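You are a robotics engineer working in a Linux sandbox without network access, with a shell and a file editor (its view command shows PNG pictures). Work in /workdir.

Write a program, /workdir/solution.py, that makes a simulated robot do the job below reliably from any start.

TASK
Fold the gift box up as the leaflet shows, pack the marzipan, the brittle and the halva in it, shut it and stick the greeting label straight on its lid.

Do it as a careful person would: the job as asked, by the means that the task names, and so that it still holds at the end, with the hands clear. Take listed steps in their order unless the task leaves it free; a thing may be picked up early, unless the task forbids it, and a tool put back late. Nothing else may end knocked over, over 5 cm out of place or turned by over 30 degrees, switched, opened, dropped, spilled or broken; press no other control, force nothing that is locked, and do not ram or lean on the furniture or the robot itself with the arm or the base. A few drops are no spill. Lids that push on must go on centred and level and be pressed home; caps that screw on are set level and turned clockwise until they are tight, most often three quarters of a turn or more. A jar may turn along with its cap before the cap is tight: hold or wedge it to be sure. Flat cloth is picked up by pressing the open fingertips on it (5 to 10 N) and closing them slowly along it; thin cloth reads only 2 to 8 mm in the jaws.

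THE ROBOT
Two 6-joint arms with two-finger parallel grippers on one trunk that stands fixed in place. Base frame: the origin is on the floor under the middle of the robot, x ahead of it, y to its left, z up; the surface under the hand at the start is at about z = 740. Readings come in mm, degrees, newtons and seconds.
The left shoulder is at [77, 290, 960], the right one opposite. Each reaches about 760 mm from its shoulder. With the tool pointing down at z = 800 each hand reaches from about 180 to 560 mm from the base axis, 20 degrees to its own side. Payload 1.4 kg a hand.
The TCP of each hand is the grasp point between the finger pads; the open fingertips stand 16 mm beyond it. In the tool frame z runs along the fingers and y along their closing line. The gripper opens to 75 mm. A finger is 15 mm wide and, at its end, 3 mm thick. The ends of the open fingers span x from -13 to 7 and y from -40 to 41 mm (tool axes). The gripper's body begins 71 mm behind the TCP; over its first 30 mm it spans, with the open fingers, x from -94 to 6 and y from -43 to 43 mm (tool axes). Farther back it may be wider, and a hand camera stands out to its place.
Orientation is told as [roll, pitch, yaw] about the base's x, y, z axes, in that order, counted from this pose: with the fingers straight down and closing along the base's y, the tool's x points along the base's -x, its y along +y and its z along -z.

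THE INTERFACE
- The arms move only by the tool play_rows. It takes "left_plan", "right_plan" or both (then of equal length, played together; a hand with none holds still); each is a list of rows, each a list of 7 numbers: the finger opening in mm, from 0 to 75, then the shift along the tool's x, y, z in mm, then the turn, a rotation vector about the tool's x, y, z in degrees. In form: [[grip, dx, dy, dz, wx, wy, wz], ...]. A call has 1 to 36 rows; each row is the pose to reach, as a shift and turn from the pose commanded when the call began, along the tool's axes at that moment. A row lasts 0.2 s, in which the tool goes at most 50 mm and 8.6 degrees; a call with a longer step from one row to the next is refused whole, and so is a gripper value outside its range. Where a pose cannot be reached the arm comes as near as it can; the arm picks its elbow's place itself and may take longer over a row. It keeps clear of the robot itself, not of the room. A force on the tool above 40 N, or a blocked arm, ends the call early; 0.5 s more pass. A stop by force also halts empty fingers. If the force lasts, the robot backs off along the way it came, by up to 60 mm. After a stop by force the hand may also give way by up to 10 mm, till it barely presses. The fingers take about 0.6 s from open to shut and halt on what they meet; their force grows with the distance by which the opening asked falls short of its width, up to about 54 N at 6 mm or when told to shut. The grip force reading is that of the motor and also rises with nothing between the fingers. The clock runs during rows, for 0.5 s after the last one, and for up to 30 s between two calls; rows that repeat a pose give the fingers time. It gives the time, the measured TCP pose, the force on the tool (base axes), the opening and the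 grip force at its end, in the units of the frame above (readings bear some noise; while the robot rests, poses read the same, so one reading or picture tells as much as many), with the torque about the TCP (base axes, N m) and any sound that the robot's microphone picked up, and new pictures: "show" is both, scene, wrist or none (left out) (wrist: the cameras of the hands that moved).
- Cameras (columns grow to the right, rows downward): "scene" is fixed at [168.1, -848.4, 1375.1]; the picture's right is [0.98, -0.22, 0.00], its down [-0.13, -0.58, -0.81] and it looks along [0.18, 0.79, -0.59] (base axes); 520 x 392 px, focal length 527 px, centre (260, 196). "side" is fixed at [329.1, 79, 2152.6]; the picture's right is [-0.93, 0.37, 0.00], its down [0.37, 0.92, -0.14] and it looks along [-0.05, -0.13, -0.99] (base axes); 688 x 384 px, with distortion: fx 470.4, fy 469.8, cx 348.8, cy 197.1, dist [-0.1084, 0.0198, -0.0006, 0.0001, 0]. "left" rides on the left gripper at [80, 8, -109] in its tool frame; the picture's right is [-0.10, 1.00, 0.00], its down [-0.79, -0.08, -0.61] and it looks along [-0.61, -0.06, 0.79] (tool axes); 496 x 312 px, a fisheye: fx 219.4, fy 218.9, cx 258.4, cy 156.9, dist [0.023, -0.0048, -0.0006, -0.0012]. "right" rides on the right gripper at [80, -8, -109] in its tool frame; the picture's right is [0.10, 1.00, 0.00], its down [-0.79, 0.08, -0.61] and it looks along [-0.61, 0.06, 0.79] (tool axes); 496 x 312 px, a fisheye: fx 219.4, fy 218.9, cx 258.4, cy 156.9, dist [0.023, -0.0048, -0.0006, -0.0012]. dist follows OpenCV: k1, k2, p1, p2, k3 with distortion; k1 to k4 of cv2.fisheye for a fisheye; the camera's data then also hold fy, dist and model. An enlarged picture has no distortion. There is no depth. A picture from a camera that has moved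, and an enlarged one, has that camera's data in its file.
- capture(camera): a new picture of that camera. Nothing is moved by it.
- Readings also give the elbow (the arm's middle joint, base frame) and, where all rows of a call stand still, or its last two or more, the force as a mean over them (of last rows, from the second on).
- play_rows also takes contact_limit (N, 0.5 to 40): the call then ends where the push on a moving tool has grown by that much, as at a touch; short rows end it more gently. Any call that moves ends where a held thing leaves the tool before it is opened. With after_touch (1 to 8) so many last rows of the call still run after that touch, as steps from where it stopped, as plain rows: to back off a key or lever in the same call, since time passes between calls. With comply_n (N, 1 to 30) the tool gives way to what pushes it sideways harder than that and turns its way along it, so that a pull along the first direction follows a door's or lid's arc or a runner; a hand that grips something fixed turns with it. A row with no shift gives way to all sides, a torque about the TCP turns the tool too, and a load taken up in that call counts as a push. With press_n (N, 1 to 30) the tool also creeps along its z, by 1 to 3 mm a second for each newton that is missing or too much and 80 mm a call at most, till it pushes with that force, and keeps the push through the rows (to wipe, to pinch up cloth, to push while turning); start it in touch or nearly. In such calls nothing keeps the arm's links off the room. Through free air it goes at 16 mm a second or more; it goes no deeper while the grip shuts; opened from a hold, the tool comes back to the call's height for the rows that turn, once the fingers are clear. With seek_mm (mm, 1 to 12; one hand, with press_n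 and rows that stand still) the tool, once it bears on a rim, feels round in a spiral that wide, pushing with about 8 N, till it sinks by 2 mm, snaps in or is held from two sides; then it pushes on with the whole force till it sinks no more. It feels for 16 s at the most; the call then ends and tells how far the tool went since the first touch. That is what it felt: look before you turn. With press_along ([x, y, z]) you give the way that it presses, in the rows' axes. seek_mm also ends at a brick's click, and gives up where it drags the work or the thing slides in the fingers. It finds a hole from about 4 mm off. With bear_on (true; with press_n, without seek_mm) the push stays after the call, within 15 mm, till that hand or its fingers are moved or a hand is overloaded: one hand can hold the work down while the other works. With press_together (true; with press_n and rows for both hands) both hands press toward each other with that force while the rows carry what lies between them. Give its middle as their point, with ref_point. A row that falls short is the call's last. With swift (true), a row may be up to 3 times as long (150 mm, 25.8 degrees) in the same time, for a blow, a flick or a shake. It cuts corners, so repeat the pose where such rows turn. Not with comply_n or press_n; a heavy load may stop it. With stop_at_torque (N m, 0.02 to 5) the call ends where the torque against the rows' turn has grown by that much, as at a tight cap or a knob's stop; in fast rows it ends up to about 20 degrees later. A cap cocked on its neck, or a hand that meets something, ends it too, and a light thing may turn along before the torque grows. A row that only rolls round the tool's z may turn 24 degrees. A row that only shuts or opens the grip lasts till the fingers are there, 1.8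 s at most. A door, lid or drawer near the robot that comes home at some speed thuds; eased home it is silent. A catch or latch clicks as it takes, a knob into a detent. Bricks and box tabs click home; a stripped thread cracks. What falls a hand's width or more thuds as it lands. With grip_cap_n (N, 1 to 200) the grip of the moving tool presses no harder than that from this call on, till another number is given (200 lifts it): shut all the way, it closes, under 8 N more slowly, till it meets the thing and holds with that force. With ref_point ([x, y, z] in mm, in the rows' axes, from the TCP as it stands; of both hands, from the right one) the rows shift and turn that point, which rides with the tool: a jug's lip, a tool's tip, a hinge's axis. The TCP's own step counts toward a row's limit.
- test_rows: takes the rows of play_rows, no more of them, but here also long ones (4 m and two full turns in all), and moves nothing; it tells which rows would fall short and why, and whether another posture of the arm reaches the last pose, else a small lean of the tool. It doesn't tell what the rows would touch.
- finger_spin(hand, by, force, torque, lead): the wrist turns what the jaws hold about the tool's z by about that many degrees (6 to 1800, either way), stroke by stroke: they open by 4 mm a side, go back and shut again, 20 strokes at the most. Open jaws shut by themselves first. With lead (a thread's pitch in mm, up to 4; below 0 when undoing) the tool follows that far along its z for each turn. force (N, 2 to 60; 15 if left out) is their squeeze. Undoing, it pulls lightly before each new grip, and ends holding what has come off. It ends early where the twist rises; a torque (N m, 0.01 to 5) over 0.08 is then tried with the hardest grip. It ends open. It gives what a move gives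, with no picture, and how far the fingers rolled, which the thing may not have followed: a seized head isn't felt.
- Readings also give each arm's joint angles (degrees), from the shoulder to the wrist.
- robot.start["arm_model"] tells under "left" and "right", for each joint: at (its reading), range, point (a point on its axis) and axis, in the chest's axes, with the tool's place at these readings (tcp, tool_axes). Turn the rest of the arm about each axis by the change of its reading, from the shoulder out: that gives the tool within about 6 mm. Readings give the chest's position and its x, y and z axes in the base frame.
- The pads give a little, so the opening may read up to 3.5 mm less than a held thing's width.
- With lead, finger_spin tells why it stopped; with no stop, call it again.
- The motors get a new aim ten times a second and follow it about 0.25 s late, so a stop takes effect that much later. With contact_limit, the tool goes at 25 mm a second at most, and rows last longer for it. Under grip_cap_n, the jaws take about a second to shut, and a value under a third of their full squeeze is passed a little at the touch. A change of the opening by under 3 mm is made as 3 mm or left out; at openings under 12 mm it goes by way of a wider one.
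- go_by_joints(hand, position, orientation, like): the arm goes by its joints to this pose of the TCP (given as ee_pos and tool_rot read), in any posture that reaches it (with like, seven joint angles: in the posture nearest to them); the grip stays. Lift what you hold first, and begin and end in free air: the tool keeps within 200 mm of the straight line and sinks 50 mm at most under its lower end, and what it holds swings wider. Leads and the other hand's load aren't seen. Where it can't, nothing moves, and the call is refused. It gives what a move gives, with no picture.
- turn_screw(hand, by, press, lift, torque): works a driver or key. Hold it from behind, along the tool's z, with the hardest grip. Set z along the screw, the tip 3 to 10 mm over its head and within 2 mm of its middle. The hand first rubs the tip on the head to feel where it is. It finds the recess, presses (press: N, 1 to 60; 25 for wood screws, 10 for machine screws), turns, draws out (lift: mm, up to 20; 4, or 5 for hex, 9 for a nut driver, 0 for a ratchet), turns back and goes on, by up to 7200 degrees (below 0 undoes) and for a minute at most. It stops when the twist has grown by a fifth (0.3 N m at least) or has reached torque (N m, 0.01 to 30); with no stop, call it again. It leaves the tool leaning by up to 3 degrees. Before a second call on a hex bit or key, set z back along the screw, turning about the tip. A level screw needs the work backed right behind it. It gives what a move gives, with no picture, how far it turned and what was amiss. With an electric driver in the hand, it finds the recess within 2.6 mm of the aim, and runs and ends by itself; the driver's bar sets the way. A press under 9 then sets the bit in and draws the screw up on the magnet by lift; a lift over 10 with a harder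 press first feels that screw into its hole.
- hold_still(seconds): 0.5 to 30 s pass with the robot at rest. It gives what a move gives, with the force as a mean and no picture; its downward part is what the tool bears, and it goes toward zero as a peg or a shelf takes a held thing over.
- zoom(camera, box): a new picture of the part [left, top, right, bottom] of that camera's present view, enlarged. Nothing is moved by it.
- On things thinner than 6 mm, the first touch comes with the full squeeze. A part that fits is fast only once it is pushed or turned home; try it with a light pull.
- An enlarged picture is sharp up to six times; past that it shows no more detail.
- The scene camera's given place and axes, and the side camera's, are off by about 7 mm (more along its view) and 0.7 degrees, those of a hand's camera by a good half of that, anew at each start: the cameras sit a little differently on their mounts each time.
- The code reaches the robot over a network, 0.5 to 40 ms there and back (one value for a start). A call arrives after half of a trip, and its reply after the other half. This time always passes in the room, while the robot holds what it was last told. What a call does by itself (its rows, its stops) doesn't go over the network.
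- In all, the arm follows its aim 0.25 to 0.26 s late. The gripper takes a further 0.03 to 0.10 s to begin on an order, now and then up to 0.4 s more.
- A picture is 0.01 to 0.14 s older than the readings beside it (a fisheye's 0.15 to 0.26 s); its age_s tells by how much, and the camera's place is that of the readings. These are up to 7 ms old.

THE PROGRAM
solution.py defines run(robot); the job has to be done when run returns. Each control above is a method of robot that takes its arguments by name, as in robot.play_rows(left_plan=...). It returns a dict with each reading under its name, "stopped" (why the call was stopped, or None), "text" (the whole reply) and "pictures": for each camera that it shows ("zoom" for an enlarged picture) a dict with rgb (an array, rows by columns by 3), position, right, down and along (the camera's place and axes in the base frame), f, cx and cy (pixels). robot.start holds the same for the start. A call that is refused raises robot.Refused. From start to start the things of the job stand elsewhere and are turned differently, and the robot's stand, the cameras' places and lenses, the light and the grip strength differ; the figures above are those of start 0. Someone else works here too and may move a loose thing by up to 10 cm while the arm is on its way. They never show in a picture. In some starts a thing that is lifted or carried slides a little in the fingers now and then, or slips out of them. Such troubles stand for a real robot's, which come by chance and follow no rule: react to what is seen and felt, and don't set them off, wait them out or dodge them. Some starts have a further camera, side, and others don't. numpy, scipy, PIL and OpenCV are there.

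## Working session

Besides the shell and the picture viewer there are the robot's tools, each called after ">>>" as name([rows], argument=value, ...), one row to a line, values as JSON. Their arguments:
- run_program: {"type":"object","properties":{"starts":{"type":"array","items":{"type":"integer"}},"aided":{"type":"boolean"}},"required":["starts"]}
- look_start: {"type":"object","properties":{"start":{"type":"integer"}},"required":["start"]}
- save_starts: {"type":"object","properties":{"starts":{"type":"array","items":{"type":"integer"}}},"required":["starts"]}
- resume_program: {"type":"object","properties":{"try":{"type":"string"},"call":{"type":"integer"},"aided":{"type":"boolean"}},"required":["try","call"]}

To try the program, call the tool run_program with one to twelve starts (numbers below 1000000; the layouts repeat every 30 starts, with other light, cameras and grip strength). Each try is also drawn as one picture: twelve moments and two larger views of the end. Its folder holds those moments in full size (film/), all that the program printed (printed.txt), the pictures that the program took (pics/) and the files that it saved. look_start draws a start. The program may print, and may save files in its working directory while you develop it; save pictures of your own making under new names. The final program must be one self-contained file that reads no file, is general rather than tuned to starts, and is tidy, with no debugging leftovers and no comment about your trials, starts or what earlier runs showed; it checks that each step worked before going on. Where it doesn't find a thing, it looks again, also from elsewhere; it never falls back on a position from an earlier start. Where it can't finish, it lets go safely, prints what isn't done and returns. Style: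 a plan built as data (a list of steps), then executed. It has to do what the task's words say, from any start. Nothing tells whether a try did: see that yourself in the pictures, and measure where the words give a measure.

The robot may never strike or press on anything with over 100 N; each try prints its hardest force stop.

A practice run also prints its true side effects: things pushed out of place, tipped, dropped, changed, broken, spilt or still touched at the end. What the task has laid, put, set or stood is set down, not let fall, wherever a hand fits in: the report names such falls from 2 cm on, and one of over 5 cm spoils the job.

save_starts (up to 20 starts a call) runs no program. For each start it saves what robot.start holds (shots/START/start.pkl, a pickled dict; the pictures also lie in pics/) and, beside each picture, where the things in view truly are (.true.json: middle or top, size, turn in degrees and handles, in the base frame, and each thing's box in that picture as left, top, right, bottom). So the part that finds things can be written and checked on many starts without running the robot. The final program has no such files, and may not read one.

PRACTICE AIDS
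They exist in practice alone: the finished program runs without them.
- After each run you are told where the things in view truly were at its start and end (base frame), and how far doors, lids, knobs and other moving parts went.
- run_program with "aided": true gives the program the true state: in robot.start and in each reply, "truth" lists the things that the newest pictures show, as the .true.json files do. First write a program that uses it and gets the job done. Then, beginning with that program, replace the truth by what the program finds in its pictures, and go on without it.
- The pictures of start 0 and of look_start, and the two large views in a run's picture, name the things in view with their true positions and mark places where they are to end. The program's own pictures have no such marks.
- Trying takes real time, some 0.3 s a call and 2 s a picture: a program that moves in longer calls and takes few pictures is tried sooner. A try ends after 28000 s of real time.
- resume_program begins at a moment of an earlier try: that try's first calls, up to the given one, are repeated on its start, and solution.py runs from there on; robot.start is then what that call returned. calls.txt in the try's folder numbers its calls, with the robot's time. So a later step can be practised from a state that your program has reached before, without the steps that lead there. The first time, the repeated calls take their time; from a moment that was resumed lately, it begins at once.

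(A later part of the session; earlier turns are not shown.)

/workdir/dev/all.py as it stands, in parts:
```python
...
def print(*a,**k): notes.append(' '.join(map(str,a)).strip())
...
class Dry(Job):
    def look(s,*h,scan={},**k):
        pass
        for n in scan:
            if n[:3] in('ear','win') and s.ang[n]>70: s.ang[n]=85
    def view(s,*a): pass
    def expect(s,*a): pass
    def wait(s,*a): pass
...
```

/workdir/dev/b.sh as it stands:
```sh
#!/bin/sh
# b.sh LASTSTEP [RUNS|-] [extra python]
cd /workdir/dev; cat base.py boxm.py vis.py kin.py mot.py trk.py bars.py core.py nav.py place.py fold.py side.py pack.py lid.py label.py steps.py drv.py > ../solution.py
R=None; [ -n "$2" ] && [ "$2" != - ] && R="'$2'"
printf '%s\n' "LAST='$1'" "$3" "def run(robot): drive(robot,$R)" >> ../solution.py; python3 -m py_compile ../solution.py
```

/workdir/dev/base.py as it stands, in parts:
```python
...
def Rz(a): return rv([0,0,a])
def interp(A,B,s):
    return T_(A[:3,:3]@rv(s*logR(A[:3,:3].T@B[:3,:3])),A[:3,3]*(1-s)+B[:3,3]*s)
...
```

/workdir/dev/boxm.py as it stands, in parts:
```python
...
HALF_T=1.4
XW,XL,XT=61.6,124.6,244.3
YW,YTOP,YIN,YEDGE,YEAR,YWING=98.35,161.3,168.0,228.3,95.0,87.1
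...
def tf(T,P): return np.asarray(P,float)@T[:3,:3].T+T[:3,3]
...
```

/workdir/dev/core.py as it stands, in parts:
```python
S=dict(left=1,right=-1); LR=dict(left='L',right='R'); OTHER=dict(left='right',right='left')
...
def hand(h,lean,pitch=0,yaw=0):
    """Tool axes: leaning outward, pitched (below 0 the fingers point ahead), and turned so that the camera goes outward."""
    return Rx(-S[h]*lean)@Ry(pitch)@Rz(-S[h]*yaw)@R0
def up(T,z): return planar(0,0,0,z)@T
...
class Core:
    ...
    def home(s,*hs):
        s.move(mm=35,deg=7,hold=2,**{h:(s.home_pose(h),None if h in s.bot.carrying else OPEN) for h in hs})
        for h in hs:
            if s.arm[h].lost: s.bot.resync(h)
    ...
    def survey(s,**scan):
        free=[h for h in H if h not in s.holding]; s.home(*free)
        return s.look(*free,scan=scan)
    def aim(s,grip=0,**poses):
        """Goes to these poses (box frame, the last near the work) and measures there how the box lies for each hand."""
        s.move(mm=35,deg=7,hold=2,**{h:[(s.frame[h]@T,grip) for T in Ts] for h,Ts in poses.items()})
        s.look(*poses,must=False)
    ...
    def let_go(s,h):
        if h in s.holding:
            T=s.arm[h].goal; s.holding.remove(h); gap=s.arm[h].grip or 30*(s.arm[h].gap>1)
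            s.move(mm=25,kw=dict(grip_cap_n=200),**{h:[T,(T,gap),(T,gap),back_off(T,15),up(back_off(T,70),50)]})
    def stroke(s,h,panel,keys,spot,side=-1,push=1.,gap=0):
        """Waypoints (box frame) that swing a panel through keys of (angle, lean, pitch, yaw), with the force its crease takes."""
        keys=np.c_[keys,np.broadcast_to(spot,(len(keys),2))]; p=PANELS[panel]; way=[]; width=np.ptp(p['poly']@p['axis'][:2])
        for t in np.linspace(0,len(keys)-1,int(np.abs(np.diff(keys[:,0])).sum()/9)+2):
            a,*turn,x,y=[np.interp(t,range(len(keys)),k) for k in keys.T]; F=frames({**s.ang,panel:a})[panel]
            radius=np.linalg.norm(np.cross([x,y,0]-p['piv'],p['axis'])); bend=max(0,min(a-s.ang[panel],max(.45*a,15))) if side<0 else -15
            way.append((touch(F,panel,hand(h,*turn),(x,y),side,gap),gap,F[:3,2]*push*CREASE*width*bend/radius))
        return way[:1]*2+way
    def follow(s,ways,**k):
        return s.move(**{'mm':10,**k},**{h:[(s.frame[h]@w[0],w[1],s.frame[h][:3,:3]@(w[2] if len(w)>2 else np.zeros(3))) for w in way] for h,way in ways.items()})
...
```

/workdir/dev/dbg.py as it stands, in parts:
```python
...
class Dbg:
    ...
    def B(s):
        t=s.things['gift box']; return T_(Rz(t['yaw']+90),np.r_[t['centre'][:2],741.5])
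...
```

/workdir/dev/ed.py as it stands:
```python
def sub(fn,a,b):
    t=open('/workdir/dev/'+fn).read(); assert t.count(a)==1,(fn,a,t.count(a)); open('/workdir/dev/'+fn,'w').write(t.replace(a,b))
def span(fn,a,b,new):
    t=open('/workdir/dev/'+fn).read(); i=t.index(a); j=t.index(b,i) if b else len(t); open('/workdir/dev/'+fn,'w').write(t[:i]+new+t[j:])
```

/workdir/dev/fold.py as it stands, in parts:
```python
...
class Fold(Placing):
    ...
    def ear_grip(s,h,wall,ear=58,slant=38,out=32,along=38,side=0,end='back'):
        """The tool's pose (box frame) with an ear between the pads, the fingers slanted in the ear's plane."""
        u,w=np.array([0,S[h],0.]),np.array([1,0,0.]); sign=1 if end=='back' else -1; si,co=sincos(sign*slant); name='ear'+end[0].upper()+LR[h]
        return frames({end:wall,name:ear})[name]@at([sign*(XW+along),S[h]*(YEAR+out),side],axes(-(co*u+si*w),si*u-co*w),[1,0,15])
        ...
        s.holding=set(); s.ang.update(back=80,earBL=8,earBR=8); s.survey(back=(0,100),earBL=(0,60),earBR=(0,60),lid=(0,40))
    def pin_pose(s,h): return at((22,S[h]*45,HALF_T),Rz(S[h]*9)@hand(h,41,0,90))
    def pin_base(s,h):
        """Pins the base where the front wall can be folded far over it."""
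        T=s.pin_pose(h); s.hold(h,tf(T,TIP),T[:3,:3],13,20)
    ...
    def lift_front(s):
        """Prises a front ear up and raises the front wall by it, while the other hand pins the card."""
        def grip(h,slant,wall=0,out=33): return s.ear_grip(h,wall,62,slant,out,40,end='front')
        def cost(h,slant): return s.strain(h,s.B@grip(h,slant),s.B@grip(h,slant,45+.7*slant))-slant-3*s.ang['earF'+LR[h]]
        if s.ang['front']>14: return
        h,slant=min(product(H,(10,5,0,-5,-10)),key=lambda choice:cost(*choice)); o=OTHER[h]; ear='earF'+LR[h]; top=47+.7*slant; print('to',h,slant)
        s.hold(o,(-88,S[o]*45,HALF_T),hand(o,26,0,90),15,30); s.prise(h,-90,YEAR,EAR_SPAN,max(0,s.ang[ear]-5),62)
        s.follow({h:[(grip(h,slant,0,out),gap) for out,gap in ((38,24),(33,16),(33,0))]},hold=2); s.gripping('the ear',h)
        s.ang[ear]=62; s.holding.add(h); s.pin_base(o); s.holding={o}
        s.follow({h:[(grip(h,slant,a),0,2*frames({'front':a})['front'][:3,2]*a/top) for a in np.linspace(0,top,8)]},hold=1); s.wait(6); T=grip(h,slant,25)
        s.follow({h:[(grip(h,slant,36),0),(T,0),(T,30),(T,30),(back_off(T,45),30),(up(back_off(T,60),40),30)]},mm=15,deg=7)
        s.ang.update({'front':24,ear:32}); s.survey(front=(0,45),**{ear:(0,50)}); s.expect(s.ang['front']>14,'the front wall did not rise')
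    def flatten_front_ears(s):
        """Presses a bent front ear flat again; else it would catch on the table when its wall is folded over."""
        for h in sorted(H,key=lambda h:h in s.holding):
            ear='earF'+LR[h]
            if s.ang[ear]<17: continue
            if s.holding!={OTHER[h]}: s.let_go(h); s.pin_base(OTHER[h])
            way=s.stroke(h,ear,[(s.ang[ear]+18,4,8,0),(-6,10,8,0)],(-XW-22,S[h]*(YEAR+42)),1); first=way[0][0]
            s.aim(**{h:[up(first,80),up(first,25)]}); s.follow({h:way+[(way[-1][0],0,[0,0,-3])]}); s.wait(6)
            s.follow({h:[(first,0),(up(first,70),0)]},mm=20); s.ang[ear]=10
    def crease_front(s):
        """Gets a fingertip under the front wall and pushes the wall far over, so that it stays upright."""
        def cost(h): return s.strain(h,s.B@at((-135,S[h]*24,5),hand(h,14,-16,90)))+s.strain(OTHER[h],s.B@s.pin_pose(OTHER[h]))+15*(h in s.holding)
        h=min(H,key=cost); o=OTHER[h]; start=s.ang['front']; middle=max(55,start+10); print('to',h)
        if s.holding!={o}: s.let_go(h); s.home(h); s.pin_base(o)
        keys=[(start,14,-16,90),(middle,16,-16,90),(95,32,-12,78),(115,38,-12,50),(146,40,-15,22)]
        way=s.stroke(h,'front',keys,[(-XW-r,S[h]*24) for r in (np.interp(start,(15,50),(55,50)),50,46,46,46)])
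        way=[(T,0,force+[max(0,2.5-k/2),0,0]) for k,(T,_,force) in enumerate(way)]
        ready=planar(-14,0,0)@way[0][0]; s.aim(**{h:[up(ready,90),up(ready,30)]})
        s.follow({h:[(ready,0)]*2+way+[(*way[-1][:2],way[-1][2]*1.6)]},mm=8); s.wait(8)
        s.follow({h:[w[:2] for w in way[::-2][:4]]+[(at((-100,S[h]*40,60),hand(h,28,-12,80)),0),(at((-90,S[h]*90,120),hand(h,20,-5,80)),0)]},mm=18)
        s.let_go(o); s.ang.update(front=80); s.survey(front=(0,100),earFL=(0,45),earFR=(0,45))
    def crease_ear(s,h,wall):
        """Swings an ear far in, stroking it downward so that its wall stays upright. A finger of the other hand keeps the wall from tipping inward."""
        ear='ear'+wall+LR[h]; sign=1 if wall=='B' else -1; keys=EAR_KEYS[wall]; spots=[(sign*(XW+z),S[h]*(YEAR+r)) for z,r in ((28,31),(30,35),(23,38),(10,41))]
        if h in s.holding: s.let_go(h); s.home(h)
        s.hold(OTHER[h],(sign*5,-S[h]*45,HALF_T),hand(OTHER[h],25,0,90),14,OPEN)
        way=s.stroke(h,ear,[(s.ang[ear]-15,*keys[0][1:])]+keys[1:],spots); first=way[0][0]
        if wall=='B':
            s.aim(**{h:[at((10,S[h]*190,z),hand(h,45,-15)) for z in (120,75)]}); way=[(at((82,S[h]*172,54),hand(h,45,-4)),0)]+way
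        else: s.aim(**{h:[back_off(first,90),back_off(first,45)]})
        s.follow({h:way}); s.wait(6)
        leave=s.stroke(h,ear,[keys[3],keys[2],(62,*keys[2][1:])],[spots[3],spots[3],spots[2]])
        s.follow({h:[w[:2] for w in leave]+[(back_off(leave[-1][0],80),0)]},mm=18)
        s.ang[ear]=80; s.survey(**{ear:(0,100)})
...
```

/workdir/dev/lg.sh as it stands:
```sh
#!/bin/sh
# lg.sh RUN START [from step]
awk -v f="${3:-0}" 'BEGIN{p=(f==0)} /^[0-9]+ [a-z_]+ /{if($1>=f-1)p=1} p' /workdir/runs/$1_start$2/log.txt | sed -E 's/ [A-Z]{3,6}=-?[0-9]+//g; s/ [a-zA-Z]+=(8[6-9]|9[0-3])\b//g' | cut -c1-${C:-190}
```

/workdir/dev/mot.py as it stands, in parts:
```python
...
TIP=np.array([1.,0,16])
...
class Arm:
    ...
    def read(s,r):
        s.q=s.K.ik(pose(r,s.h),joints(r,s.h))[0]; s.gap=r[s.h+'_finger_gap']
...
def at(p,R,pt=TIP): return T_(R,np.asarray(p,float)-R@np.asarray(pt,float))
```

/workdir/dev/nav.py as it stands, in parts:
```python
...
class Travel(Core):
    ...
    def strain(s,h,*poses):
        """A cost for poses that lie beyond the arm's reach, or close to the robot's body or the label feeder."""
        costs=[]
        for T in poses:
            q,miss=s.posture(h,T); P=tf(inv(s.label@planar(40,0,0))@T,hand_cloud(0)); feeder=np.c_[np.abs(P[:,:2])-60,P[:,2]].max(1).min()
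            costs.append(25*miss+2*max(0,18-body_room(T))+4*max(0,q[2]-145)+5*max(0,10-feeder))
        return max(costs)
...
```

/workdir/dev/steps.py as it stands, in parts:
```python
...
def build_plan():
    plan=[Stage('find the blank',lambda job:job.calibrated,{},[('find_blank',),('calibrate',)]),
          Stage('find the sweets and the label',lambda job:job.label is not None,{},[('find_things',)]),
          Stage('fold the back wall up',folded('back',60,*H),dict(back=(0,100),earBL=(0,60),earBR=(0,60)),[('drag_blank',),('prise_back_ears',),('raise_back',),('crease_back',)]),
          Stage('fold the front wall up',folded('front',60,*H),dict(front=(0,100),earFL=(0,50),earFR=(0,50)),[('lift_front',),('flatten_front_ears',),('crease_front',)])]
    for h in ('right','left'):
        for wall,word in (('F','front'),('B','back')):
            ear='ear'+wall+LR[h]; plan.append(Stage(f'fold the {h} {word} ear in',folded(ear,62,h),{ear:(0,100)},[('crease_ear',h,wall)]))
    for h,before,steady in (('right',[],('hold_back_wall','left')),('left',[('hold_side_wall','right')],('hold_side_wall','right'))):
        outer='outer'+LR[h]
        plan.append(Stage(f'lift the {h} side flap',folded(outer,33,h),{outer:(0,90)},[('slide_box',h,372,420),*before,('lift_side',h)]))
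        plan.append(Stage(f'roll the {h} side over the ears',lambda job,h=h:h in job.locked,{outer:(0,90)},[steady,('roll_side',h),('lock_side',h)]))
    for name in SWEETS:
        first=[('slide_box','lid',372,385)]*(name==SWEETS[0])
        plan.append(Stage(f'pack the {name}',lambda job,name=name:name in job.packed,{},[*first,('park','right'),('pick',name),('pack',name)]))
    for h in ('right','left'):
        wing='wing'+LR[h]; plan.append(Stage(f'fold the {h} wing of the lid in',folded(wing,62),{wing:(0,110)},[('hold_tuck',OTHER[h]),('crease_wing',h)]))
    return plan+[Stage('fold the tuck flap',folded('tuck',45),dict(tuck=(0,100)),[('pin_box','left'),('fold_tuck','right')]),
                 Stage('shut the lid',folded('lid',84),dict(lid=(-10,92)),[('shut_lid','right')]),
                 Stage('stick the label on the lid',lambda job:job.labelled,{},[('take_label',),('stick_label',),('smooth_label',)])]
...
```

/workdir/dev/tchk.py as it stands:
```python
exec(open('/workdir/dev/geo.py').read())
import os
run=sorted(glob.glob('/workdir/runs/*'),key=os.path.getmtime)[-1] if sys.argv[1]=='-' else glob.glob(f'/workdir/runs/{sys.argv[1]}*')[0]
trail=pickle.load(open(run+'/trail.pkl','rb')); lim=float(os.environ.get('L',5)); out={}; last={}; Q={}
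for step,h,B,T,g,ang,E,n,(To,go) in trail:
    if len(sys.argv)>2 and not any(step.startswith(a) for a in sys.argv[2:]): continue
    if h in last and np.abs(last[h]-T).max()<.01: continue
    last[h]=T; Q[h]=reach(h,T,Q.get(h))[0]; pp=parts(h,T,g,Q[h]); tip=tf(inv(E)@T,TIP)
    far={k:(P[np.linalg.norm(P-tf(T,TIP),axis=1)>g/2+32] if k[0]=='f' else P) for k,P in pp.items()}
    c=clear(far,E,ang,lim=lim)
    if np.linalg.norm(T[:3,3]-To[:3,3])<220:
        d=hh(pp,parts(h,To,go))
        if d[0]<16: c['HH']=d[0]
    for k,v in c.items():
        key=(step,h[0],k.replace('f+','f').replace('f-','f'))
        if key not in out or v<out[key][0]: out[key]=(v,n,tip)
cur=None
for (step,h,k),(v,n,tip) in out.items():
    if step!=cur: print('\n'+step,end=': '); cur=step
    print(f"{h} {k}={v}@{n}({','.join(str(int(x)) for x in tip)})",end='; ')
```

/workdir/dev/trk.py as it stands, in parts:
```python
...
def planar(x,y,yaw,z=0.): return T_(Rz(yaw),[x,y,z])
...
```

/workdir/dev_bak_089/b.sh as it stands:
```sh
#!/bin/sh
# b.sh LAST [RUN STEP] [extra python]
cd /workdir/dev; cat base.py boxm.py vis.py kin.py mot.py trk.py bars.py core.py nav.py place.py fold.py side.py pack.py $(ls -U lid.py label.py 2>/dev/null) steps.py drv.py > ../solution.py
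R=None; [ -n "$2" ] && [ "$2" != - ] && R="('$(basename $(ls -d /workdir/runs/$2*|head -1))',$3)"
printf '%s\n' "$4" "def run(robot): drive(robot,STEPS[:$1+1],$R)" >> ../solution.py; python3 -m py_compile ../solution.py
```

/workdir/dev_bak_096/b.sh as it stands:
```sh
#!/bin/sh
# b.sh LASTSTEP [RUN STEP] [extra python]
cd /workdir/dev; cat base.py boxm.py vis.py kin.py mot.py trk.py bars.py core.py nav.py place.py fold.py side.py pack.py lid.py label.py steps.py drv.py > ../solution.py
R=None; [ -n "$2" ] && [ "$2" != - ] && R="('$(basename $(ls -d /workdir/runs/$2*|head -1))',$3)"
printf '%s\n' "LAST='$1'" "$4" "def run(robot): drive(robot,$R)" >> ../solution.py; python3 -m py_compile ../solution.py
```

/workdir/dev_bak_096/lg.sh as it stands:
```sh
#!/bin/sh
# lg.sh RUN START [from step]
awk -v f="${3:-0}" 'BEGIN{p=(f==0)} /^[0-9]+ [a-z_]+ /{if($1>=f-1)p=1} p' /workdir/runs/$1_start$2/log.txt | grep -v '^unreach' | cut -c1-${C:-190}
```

```bash
cd /workdir; C=150 dev/lg.sh 131 28
```

```text
to left -5
   hold -0.4 -1.8 -4,-2,20
   hold 0.7 -1.8 -5,-2,18
   held 393,61,13  earFL=61 earFR=1 front=42 e-0,2,1 e-4,-1,-2
  look#3 l 299 0.66 d7,-4,-2 back=73(58)
7 lift_front @ 104 393,61,13,0 back=58 earBR=12 front=22
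  look#4 l 266 0.90 d5,-5,-1 back=73(58)
   held 393,61,13  earFL=-1 earFR=1 front=9 e-4,1,-1 e-3,-1,-2
8 flatten_front_ears @ 112 393,61,13,0  back=58 earBR=12 earFL=10 front=16
to left
  look#5 l 127 0.62 d3,-6,-1 back=73(58)
    0 393,61,13,0  earFL=10 earFR=1 front=16 -133,31,1 e-13,7,1 F-11,2,13 F-3,-1,17
    3 393,62,13,0  earFL=10 earFR=1 front=23 -117,27,12 e-1,3,-1 F-2,-1,-5 F-3,-1,18
    6 395,63,12,0  earFL=11 earFR=1 front=42 -103,30,33 e-10,6,-5 F-0,-5,-3 F-2,-2,16
    9 403,67,8,0  earFL=11 earFR=1 front=48 -89,38,37 e-27,14,-10 F-4,-4,2 F-3,-1,15
    12 407,68,7,0  earFL=11 earFR=1 front=39 -93,38,30 e-45,14,-14 F-8,-2,9 F-1,-1,16
    15 426,68,2,0  earFL=11 earFR=1 front=23 -83,42,17 e-52,18,-17 F-9,-1,8 F0,-1,13
    18 433,68,0,0  earFL=11 earFR=1 front=10 -79,45,4 e-54,21,-25 F-7,-2,7 F2,-2,15
   held 433,68,0  earFL=11 earFR=1 front=10 e-56,9,-27 e19,-4,-2
    0 433,68,0,0  earFL=11 earFR=1 front=23 -67,37,32 e-18,13,-13 F-1,2,-6 F1,-1,15
    3 433,68,0,0  earFL=11 earFR=1 front=23 -86,83,121 e4,-7,1 F-0,-2,-4 F1,-2,14
9 crease_front @ 158 425,70,-1,0 earBR=11 earFL=11
```

```bash
cd /workdir; ls runs/131_start28/film | head -20; python3 - <<'EOF'
import pickle,cv2,glob,numpy as np
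fs=sorted(glob.glob('/workdir/runs/131_start28/film/*'))[:6]
ims=[cv2.resize(cv2.imread(f),(520,392)) for f in fs]
cv2.imwrite('/workdir/v/a.png',np.vstack([np.hstack(ims[:3]),np.hstack(ims[3:6])]))
EOF
```

```text
00_150s.png
01_171s.png
02_182s.png
03_201s.png
04_211s.png
05_220s.png
06_222s.png
07_226s.png
08_228s.png
09_237s.png
10_240s.png
11_248s.png
```

View /workdir/v/a.png

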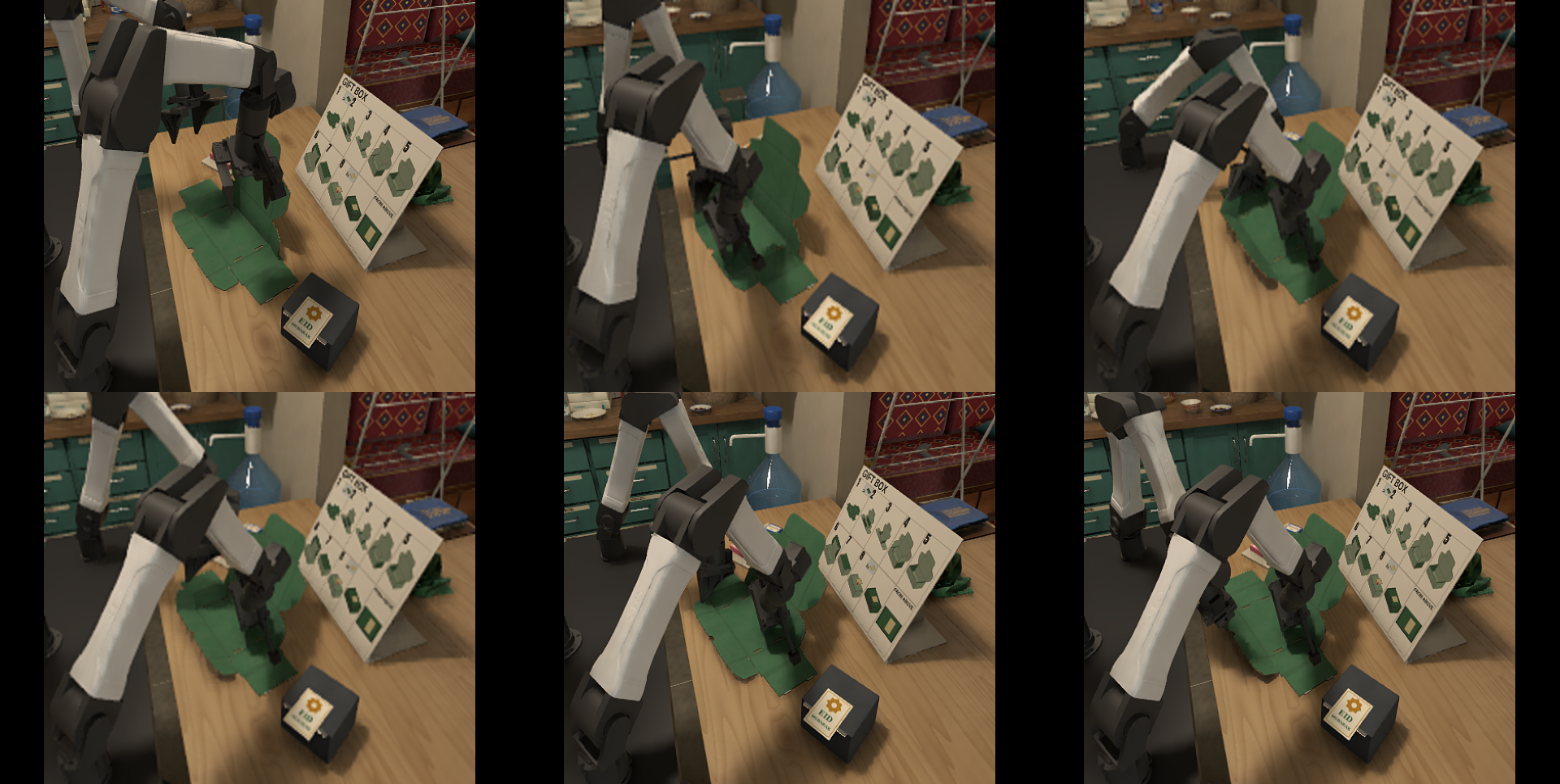

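```bash
cd /workdir; cat > /tmp/e.py <<'EOF'
exec(open('/workdir/dev/ed.py').read())
sub('fold.py',"at((22,S[h]*45,HALF_T),Rz(S[h]*9)@hand(h,41,0,90))","at((28,S[h]*45,HALF_T),Rz(S[h]*24)@hand(h,41,0,90))")
sub('fold.py',"s.ear_grip(h,wall,62,slant,out,40,end='front')","s.ear_grip(h,wall,58,slant,out,40,end='front')")
sub('fold.py',"max(0,s.ang[ear]-5),62)","max(0,s.ang[ear]-5),60)")
sub('fold.py',"s.ang[ear]=62;","s.ang[ear]=58;")
sub('fold.py',"(-6,10,8,0)],(-XW-22,S[h]*(YEAR+42)),1)","(-10,10,8,0)],(-XW-20,S[h]*(YEAR+42)),1)")
sub('fold.py',"s.follow({h:way+[(way[-1][0],0,[0,0,-3])]}); s.wait(6)","s.follow({h:way}); s.wait(6)")
sub('fold.py',"s.follow({h:[(first,0),(up(first,70),0)]},mm=20); s.ang[ear]=10","s.follow({h:[(first,0),(up(first,70),0)]},mm=20); s.ang[ear]=10; s.survey(front=(10,70),**{ear:(0,40)})")
span('fold.py','    def crease_front(s)','    def crease_ear(s','''    def push_front(s,top):
        """Gets a fingertip under the front wall and pushes the wall over to this angle, bearing upward so that the edge cannot jam."""
        def cost(h): return s.strain(h,s.B@at((-130,S[h]*28,5),hand(h,14,-20,90)))+s.strain(OTHER[h],s.B@s.pin_pose(OTHER[h]))+25*(h in s.holding)
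        h=min(H,key=cost); o=OTHER[h]; start=s.ang['front']; print('to',h)
        if s.holding!={o}: s.let_go(h); s.home(h); s.pin_base(o)
        keys=np.array([[np.interp(a,FRONT_KEYS[0],row) for row in FRONT_KEYS] for a in (start,*[a for a in FRONT_KEYS[0] if start+8<a<=top])])
        way=s.stroke(h,'front',keys[:,:4],[(-XW-r,S[h]*28) for r in keys[:,4]]); way=[(up(T,max(0,5-tf(T,TIP)[2])),0,force) for T,_,force in way]
        ready=planar(-14,0,0)@way[0][0]; s.aim(**{h:[up(ready,90),up(ready,30)]})
        s.follow({h:[(ready,0)]*2+way+[(*way[-1][:2],way[-1][2]*(1.6 if top>100 else 1))]},mm=8); s.wait(8 if top>100 else 2)
        back=[w[:2] for w in way[::-2] if tf(w[0],TIP)[0]>-85]; leave=[((-106,40,50),20),((-115,50,75),20),((-100,90,120),20)]
        s.follow({h:back+[(at(np.multiply(p,[1,S[h],1]),hand(h,lean,-16,85)),0) for p,lean in leave]},mm=18)
    def raise_front(s):
        """Pushes the front wall upright once, which leaves it high enough for its ears to be flattened."""
        if s.ang['front']>38 or max(s.ang['earFL'],s.ang['earFR'])<17: return
        s.push_front(95); s.ang.update(front=48); s.survey(front=(0,100)); s.expect(s.ang['front']>35,'the front wall slipped off the finger')
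    def crease_front(s):
        """Pushes the front wall far over, so that it stays upright."""
        s.push_front(146); s.let_go(*s.holding); s.ang.update(front=80); s.survey(front=(0,100),earFL=(0,45),earFR=(0,45))
''')
open('/workdir/dev/fold.py','a').write("""# The front wall's angle, the pushing hand's lean, pitch and yaw, and its fingertip's distance from the hinge.
FRONT_KEYS=np.transpose([(15,14,-18,90,56),(45,14,-28,90,52),(70,20,-25,86,49),(95,32,-20,78,46),(115,38,-15,50,46),(146,40,-15,22,46)])
""")
sub('steps.py',"[('lift_front',),('flatten","[('lift_front',),('raise_front',),('flatten")
sub('all.py',"        for n in scan:\n","        for n in scan:\n            if s.step=='flatten_front_ears': s.ang['front']=46\n")
EOF
python3 /tmp/e.py; OMP_NUM_THREADS=1 BL=4 EL=2 python3 dev/all.py crease_front "[0,1,4,6,13,28]"; for i in 1 4; do L=6 python3 dev/tchk.py dry${i}_ lift_fr raise_fr flatten crease_front; echo; done; dev/b.sh crease_front 127 'MAXT=0; WATCH=("front","earFL","earFR","back"); TSTEP=("8","10"); TRACE=(3,"front","earFL","earFR")'
```

```text
0 288,-128,-7 D288,-98,3 >390,-90,5 >left >right 10 >left >left | raise_front:lb4
1 379,-35,-3 >390,0,0 >right >right 5 >right >right | 
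4 397,-82,-30 D297,-132,-5 >390,-110,15 >right >left -10 >left >left | raise_back:rF13 crease_back:rF0 raise_front:lb-6 crease_front:lb-2
6 304,100,32 D284,80,27 >390,50,0 >right >right 5 >right >right | crease_back:rF3
13 299,-137,28 >410,-140,-5 >left >right 5 >left >left | 
28 329,10,4 D319,30,9 >390,50,15 >right >left -10 >left >left | raise_back:lq156 crease_back:rF0 crease_back:lq159 raise_front:lb-6 crease_front:lb-2

lift_front: r f/earFR=0@0(-99,-111,29); r rail/earBR=-1@0(-66,-111,48); 
flatten_front_ears: r wrist/tuck=-1@0(-48,-117,47); r f/earFR=-1@0(-72,-137,16); 

lift_front: l f/earFL=-1@0(-100,111,29); l wrist/wingL=4@0(-85,111,41); l rail/earBL=-1@0(-77,111,45); l rail/innerL=0@0(-74,111,46); l rail/table=3@0(-74,111,46); l rail/wingL=4@0(-63,135,72); 
flatten_front_ears: l f/earFL=-1@0(-72,137,16); 
```

>>> resume_program(try="127_start28", call=81, aided=true)

```text
start 28: the program ran to its end; ended at 216 s after 59 calls; force stops 0; side effects: eid box is still touched; picture: runs/132_start28/film.png
truly, at the start (base frame, mm): gift box middle [329.0, 10.0, 741.0], turned -86.0 degrees; marzipan middle [450.0, 361.0, 757.0], turned -63.0 degrees; gift box inside top [333.0, 10.0, 743.0], turned -86.0 degrees; brittle middle [520.0, 404.0, 756.0], turned -59.0 degrees; halva middle [590.0, 446.0, 757.0], turned -55.0 degrees; greeting label middle [449.0, -299.0, 815.0], turned -61.0 degrees; gift box front wall middle [237.0, 4.0, 741.0], turned to -0.0 degrees (shut 90.0, open 0.0); gift box right front ear middle [246.0, -118.0, 741.0], turned to -0.0 degrees (shut 90.0, open 0.0); gift box right outer wall middle [338.0, -120.0, 741.0], turned to 0.0 degrees (shut 90.0, open 0.0); gift box right wall top middle [341.0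, -154.0, 741.0], turned to 0.0 degrees (shut 90.0, open 0.0); gift box right inner wall middle [343.0, -189.0, 741.0], turned to 0.0 degrees (shut 90.0, open 0.0); gift box back wall middle [422.0, 16.0, 741.0], turned to -0.0 degrees (shut 90.0, open 0.0); gift box right back ear middle [429.0, -106.0, 741.0], turned to 0.0 degrees (shut 90.0, open 0.0); gift box left front ear middle [229.0, 126.0, 741.0], turned to -0.0 degrees (shut 90.0, open 0.0); gift box left outer wall middle [320.0, 140.0, 741.0], turned to 0.0 degrees (shut 90.0, open 0.0); gift box left wall top middle [318.0, 174.0, 741.0], turned to 0.0 degrees (shut 90.0, open 0.0)
truly, at the end (base frame, mm): gift box middle [402.0, 68.0, 741.0], turned -82.0 degrees; marzipan middle [450.0, 361.0, 757.0], turned -63.0 degrees; gift box inside top [406.0, 69.0, 743.0], turned -82.0 degrees; brittle middle [520.0, 404.0, 756.0], turned -59.0 degrees; halva middle [590.0, 446.0, 757.0], turned -55.0 degrees; greeting label middle [449.0, -299.0, 815.0], turned -61.0 degrees; gift box back wall middle [471.0, 78.0, 772.0], turned to 74.9 degrees (shut 90.0, open 0.0); gift box right outer wall middle [421.0, -60.0, 741.0], turned to 0.0 degrees (shut 90.0, open 0.0); gift box right back ear middle [483.0, -43.0, 772.0], turned to 12.1 degrees (shut 90.0, open 0.0); gift box right wall top middle [426.0, -95.0, 742.0], turned to 0.5 degrees (shut 90.0, open 0.0); gift box front wall middle [314.0, 56.0, 756.0], turned to 27.8 degrees (shut 90.0, open 0.0); gift box right front ear middle [332.0, -65.0, 756.0], turned to 1.0 degrees (shut 90.0, open 0.0); gift box lid middle [495.0, 82.0, 860.0], turned to 0.1 degrees (shut 90.0, open 0.0); gift box right lid wing middle [511.0, -27.0, 861.0], turned to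 0.1 degrees (shut 90.0, open 0.0); gift box right inner wall middle [430.0, -129.0, 742.0], turned to 0.2 degrees (shut 90.0, open 0.0); gift box left lid wing middle [479.0, 191.0, 861.0], turned to -0.5 degrees (shut 90.0, open 0.0)
truly, parts that move: gift box front wall turns from 90 (shut) to 0 (open) degrees: -0 at the start, -0 to 53.9 on the way, 27.8 at the end; gift box right front ear turns from 90 (shut) to 0 (open) degrees: -0 at the start, -0 to 1.1 on the way, 1 at the end; gift box right outer wall turns from 90 (shut) to 0 (open) degrees: 0 at the start, 0 to 0.1 on the way, 0 at the end; gift box right wall top turns from 90 (shut) to 0 (open) degrees: 0 at the start, 0 to 0.5 on the way, 0.5 at the end; gift box right inner wall turns from 90 (shut) to 0 (open) degrees: 0 at the start, 0 to 0.2 on the way, 0.2 at the end; gift box back wall turns from 90 (shut) to 0 (open) degrees: -0 at the start, -0 to 78.9 on the way, 74.9 at the end; gift box right back ear turns from 90 (shut) to 0 (open) degrees: 0 at the start, 0 to 12.2 on the way, 12.1 at the end; gift box left front ear turns from 90 (shut) to 0 (open) degrees: -0 at the start, -0 to 64.6 on the way, 31.7 at the end
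END 9recover 140 ['8raise_front@137']
```

```bash
cd /workdir; C=150 dev/lg.sh 132 28
```

```text
to left -5
   hold -0.2 -1.8 -4,-5,20
   hold 0.5 -1.7 -6,-4,20
   held 393,62,13  back=78 earFL=57 earFR=1 front=42 e0,2,0 e-5,-3,-2
7 lift_front @ 104 393,62,13,0 back=78 earBR=12 front=22
to left
    0 393,62,13,0  earFL=32 earFR=1 front=22 -120,28,5 e-1,-0,-0 F-4,3,2 F-5,-3,20
    3 393,62,13,0  earFL=32 earFR=1 front=24 -118,32,11 e-2,4,-3 F3,-3,-4 F-5,-3,20
    6 394,63,12,0  earFL=32 earFR=1 front=41 -106,34,30 e-8,6,-6 F-1,-6,-5 F-4,-3,18
    9 401,68,8,0  earFL=32 earFR=1 front=51 -90,43,37 e-14,15,-9 F-2,-3,-1 F-3,-1,18
    12 402,68,8,0  earFL=32 earFR=1 front=54 -88,41,37 e-26,13,-9 F-6,-3,5 F-2,-2,17
    0 402,68,8,0  earFL=32 earFR=1 front=28 -100,33,55 e6,-7,5 F0,2,-4 F-4,-3,18
    3 402,68,8,0  earFL=32 earFR=1 front=28 -99,87,122 e1,-3,2 F-1,-1,-4 F-3,-2,18
fold the front wall up: the front wall slipped off the finger
```

```bash
cd /workdir; dev/b.sh raise_front 132 'MAXT=0; DQ=1; WATCH=("front","earFL","earFR","back"); TSTEP=("8",); TRACE=(2,"front","earFL"); TPEEK=dict(cam="left",size=90)'; cat dev/sh2.py | head -20
```

```text
exec(open('/workdir/dev/lib.py').read())
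import os
def getrun(a): return sorted(glob.glob('/workdir/runs/*'),key=os.path.getmtime)[-1] if a=='-' else glob.glob(f'/workdir/runs/{a}*')[0]
def views_of(e): return [View(p,C,[(*e['hands'][h],h==c) for h in H],pv[:3,3],er[[0,3]]) for c,(p,C,pv,er) in zip(e['hs'],e['views'])]
if __name__=='__main__':
    log,peeks=pickle.load(open(getrun(sys.argv[1])+'/log.pkl','rb')); ims=[]; W=int(os.environ.get('W',400))
    for a in sys.argv[2:]:
        if a[0]=='p':
            for i in (eval(f'[{a[1:]}]') if a[1:] else range(len(peeks))): ims.append((f'p{i} {peeks[i][0]}',(255*(peeks[i][1]/255.)**.7).astype(np.uint8)))
        else:
            for i in eval(f'[{a}]'):
                e=log[i]
                for v,E in zip(views_of(e),e['shifts']): ims.append((f"{i} {e['step']}",draw_edges(v,E@e['B'],e['ang'],max(1,W/496))))
    out=[]
    for n,a in ims:
        a=cv2.resize(a,(W,int(a.shape[0]*W/a.shape[1])),interpolation=cv2.INTER_AREA); cv2.putText(a,n,(3,14),0,.5,(255,255,0),1,cv2.LINE_AA); out.append(a)
    save('a.png',tile(out,min(len(out),int(os.environ.get('N',4)))))
```

>>> resume_program(try="132_start28", call=104, aided=true)

```text
start 28: the program ran to its end; ended at 219 s after 85 calls; force stops 0; side effects: eid box is still touched; picture: runs/133_start28/film.png
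truly, at the start (base frame, mm): gift box middle [329.0, 10.0, 741.0], turned -86.0 degrees; marzipan middle [450.0, 361.0, 757.0], turned -63.0 degrees; gift box inside top [333.0, 10.0, 743.0], turned -86.0 degrees; brittle middle [520.0, 404.0, 756.0], turned -59.0 degrees; halva middle [590.0, 446.0, 757.0], turned -55.0 degrees; greeting label middle [449.0, -299.0, 815.0], turned -61.0 degrees; gift box front wall middle [237.0, 4.0, 741.0], turned to -0.0 degrees (shut 90.0, open 0.0); gift box right front ear middle [246.0, -118.0, 741.0], turned to -0.0 degrees (shut 90.0, open 0.0); gift box right outer wall middle [338.0, -120.0, 741.0], turned to 0.0 degrees (shut 90.0, open 0.0); gift box right wall top middle [341.0, -154.0, 741.0], turned to 0.0 degrees (shut 90.0, open 0.0); gift box right inner wall middle [343.0, -189.0, 741.0], turned to 0.0 degrees (shut 90.0, open 0.0); gift box back wall middle [422.0, 16.0, 741.0], turned to -0.0 degrees (shut 90.0, open 0.0); gift box right back ear middle [429.0, -106.0, 741.0], turned to 0.0 degrees (shut 90.0, open 0.0); gift box left front ear middle [229.0, 126.0, 741.0], turned to -0.0 degrees (shut 90.0, open 0.0); gift box left outer wall middle [320.0, 140.0, 741.0], turned to 0.0 degrees (shut 90.0, open 0.0); gift box left wall top middle [318.0, 174.0, 741.0], turned to 0.0 degrees (shut 90.0, open 0.0)
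truly, at the end (base frame, mm): gift box middle [405.0, 70.0, 741.0], turned -83.0 degrees; marzipan middle [450.0, 361.0, 757.0], turned -63.0 degrees; gift box inside top [409.0, 71.0, 743.0], turned -83.0 degrees; brittle middle [520.0, 404.0, 756.0], turned -59.0 degrees; halva middle [590.0, 447.0, 757.0], turned -55.0 degrees; greeting label middle [449.0, -299.0, 815.0], turned -61.0 degrees; gift box back wall middle [475.0, 78.0, 772.0], turned to 74.6 degrees (shut 90.0, open 0.0); gift box right outer wall middle [420.0, -59.0, 741.0], turned to 0.0 degrees (shut 90.0, open 0.0); gift box right back ear middle [483.0, -44.0, 772.0], turned to 12.1 degrees (shut 90.0, open 0.0); gift box right wall top middle [424.0, -94.0, 742.0], turned to 0.5 degrees (shut 90.0, open 0.0); gift box front wall middle [316.0, 60.0, 754.0], turned to 23.2 degrees (shut 90.0, open 0.0); gift box right front ear middle [331.0, -62.0, 754.0], turned to 1.0 degrees (shut 90.0, open 0.0); gift box lid middle [499.0, 81.0, 860.0], turned to 0.1 degrees (shut 90.0, open 0.0); gift box right lid wing middle [511.0, -29.0, 861.0], turned to 0.1 degrees (shut 90.0, open 0.0); gift box right inner wall middle [428.0, -128.0, 742.0], turned to 0.2 degrees (shut 90.0, open 0.0); gift box left front ear middle [309.0, 178.0, 767.0], turned to 31.6 degrees (shut 90.0, open 0.0)
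truly, parts that move: gift box front wall turns from 90 (shut) to 0 (open) degrees: -0 at the start, -0 to 47.2 on the way, 23.2 at the end; gift box right front ear turns from 90 (shut) to 0 (open) degrees: -0 at the start, -0 to 1.1 on the way, 1 at the end; gift box right outer wall turns from 90 (shut) to 0 (open) degrees: 0 at the start, 0 to 0.1 on the way, 0 at the end; gift box right wall top turns from 90 (shut) to 0 (open) degrees: 0 at the start, 0 to 0.5 on the way, 0.5 at the end; gift box right inner wall turns from 90 (shut) to 0 (open) degrees: 0 at the start, 0 to 0.2 on the way, 0.2 at the end; gift box back wall turns from 90 (shut) to 0 (open) degrees: -0 at the start, -0 to 78.9 on the way, 74.6 at the end; gift box right back ear turns from 90 (shut) to 0 (open) degrees: 0 at the start, 0 to 12.2 on the way, 12.1 at the end; gift box left front ear turns from 90 (shut) to 0 (open) degrees: -0 at the start, -0 to 64.6 on the way, 31.6 at the end
END 9recover 189 ['8raise_front@186']
```

```bash
cd /workdir; C=190 dev/lg.sh 133 28; W=400 N=4 python3 dev/sh2.py 133 p0,1,2,3,4,5,6,7
```

```text
to left
    0 393,62,13,0  earFL=32 front=22 -139,38,1 e-5,10,-4 F-3,2,4 F-5,-3,20 dq[ 1.7  1.   1.2 -4.   3.6  2.2]
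    2 393,62,13,0  earFL=32 front=22 -123,26,3 e-4,-2,-2 F-3,4,3 F-4,-3,20 dq[-0.5  0.8 -0.8 -0.7  0.2 -0.7]
    4 393,62,13,0  earFL=32 front=23 -118,26,12 e-2,-2,-2 F2,-4,-5 F-5,-4,20 dq[ 0.3 -1.4  0.7  0.8  1.7  0.5]
    6 393,62,13,0  earFL=32 front=34 -113,27,25 e-8,-1,-5 F1,-4,-6 F-4,-3,20 dq[-0.1 -1.6  0.1  0.3  3.5 -0. ]
    8 398,66,10,0  earFL=32 front=42 -101,35,33 e-9,7,-8 F-2,-6,-4 F-3,-2,18 dq[-1.1 -2.1  0.3 -3.4  1.6 -1.4]
    10 403,70,7,0  earFL=32 front=47 -90,43,36 e-14,15,-10 F-3,-5,-2 F-3,-3,16 dq[-1.2 -1.6 -0.2 -5.5  1.8  0. ]
    12 405,70,7,0  earFL=32 front=47 -89,43,35 e-27,15,-12 F-4,-5,3 F-4,-3,16 dq[-2.  -0.7 -0.5 -7.8  3.1 -0.8]
    14 405,70,7,0  earFL=32 front=45 -90,43,34 e-28,15,-13 F-15,3,9 F-2,-2,16 dq[-1.7  1.5 -2.5 -7.6  5.4 -2.2]
    0 405,70,7,0  earFL=32 front=40 -93,43,32 e-17,15,-14 F-5,6,-1 F-2,-2,17 dq[ 0.4  0.6 -2.2 -1.6  3.5 -1. ]
    2 405,70,7,0  earFL=32 front=23 -110,51,78 e5,1,3 F4,-3,0 F-2,-3,18 dq[ 1.  -0.2  0.1  1.9  0.3  1. ]
    4 405,70,7,0  earFL=32 front=23 -99,88,121 e1,-2,1 F-2,-0,-4 F-1,-3,18 dq[-0.4 -0.7 -1.3  1.7 -0.8 -1. ]
fold the front wall up: the front wall slipped off the finger
```

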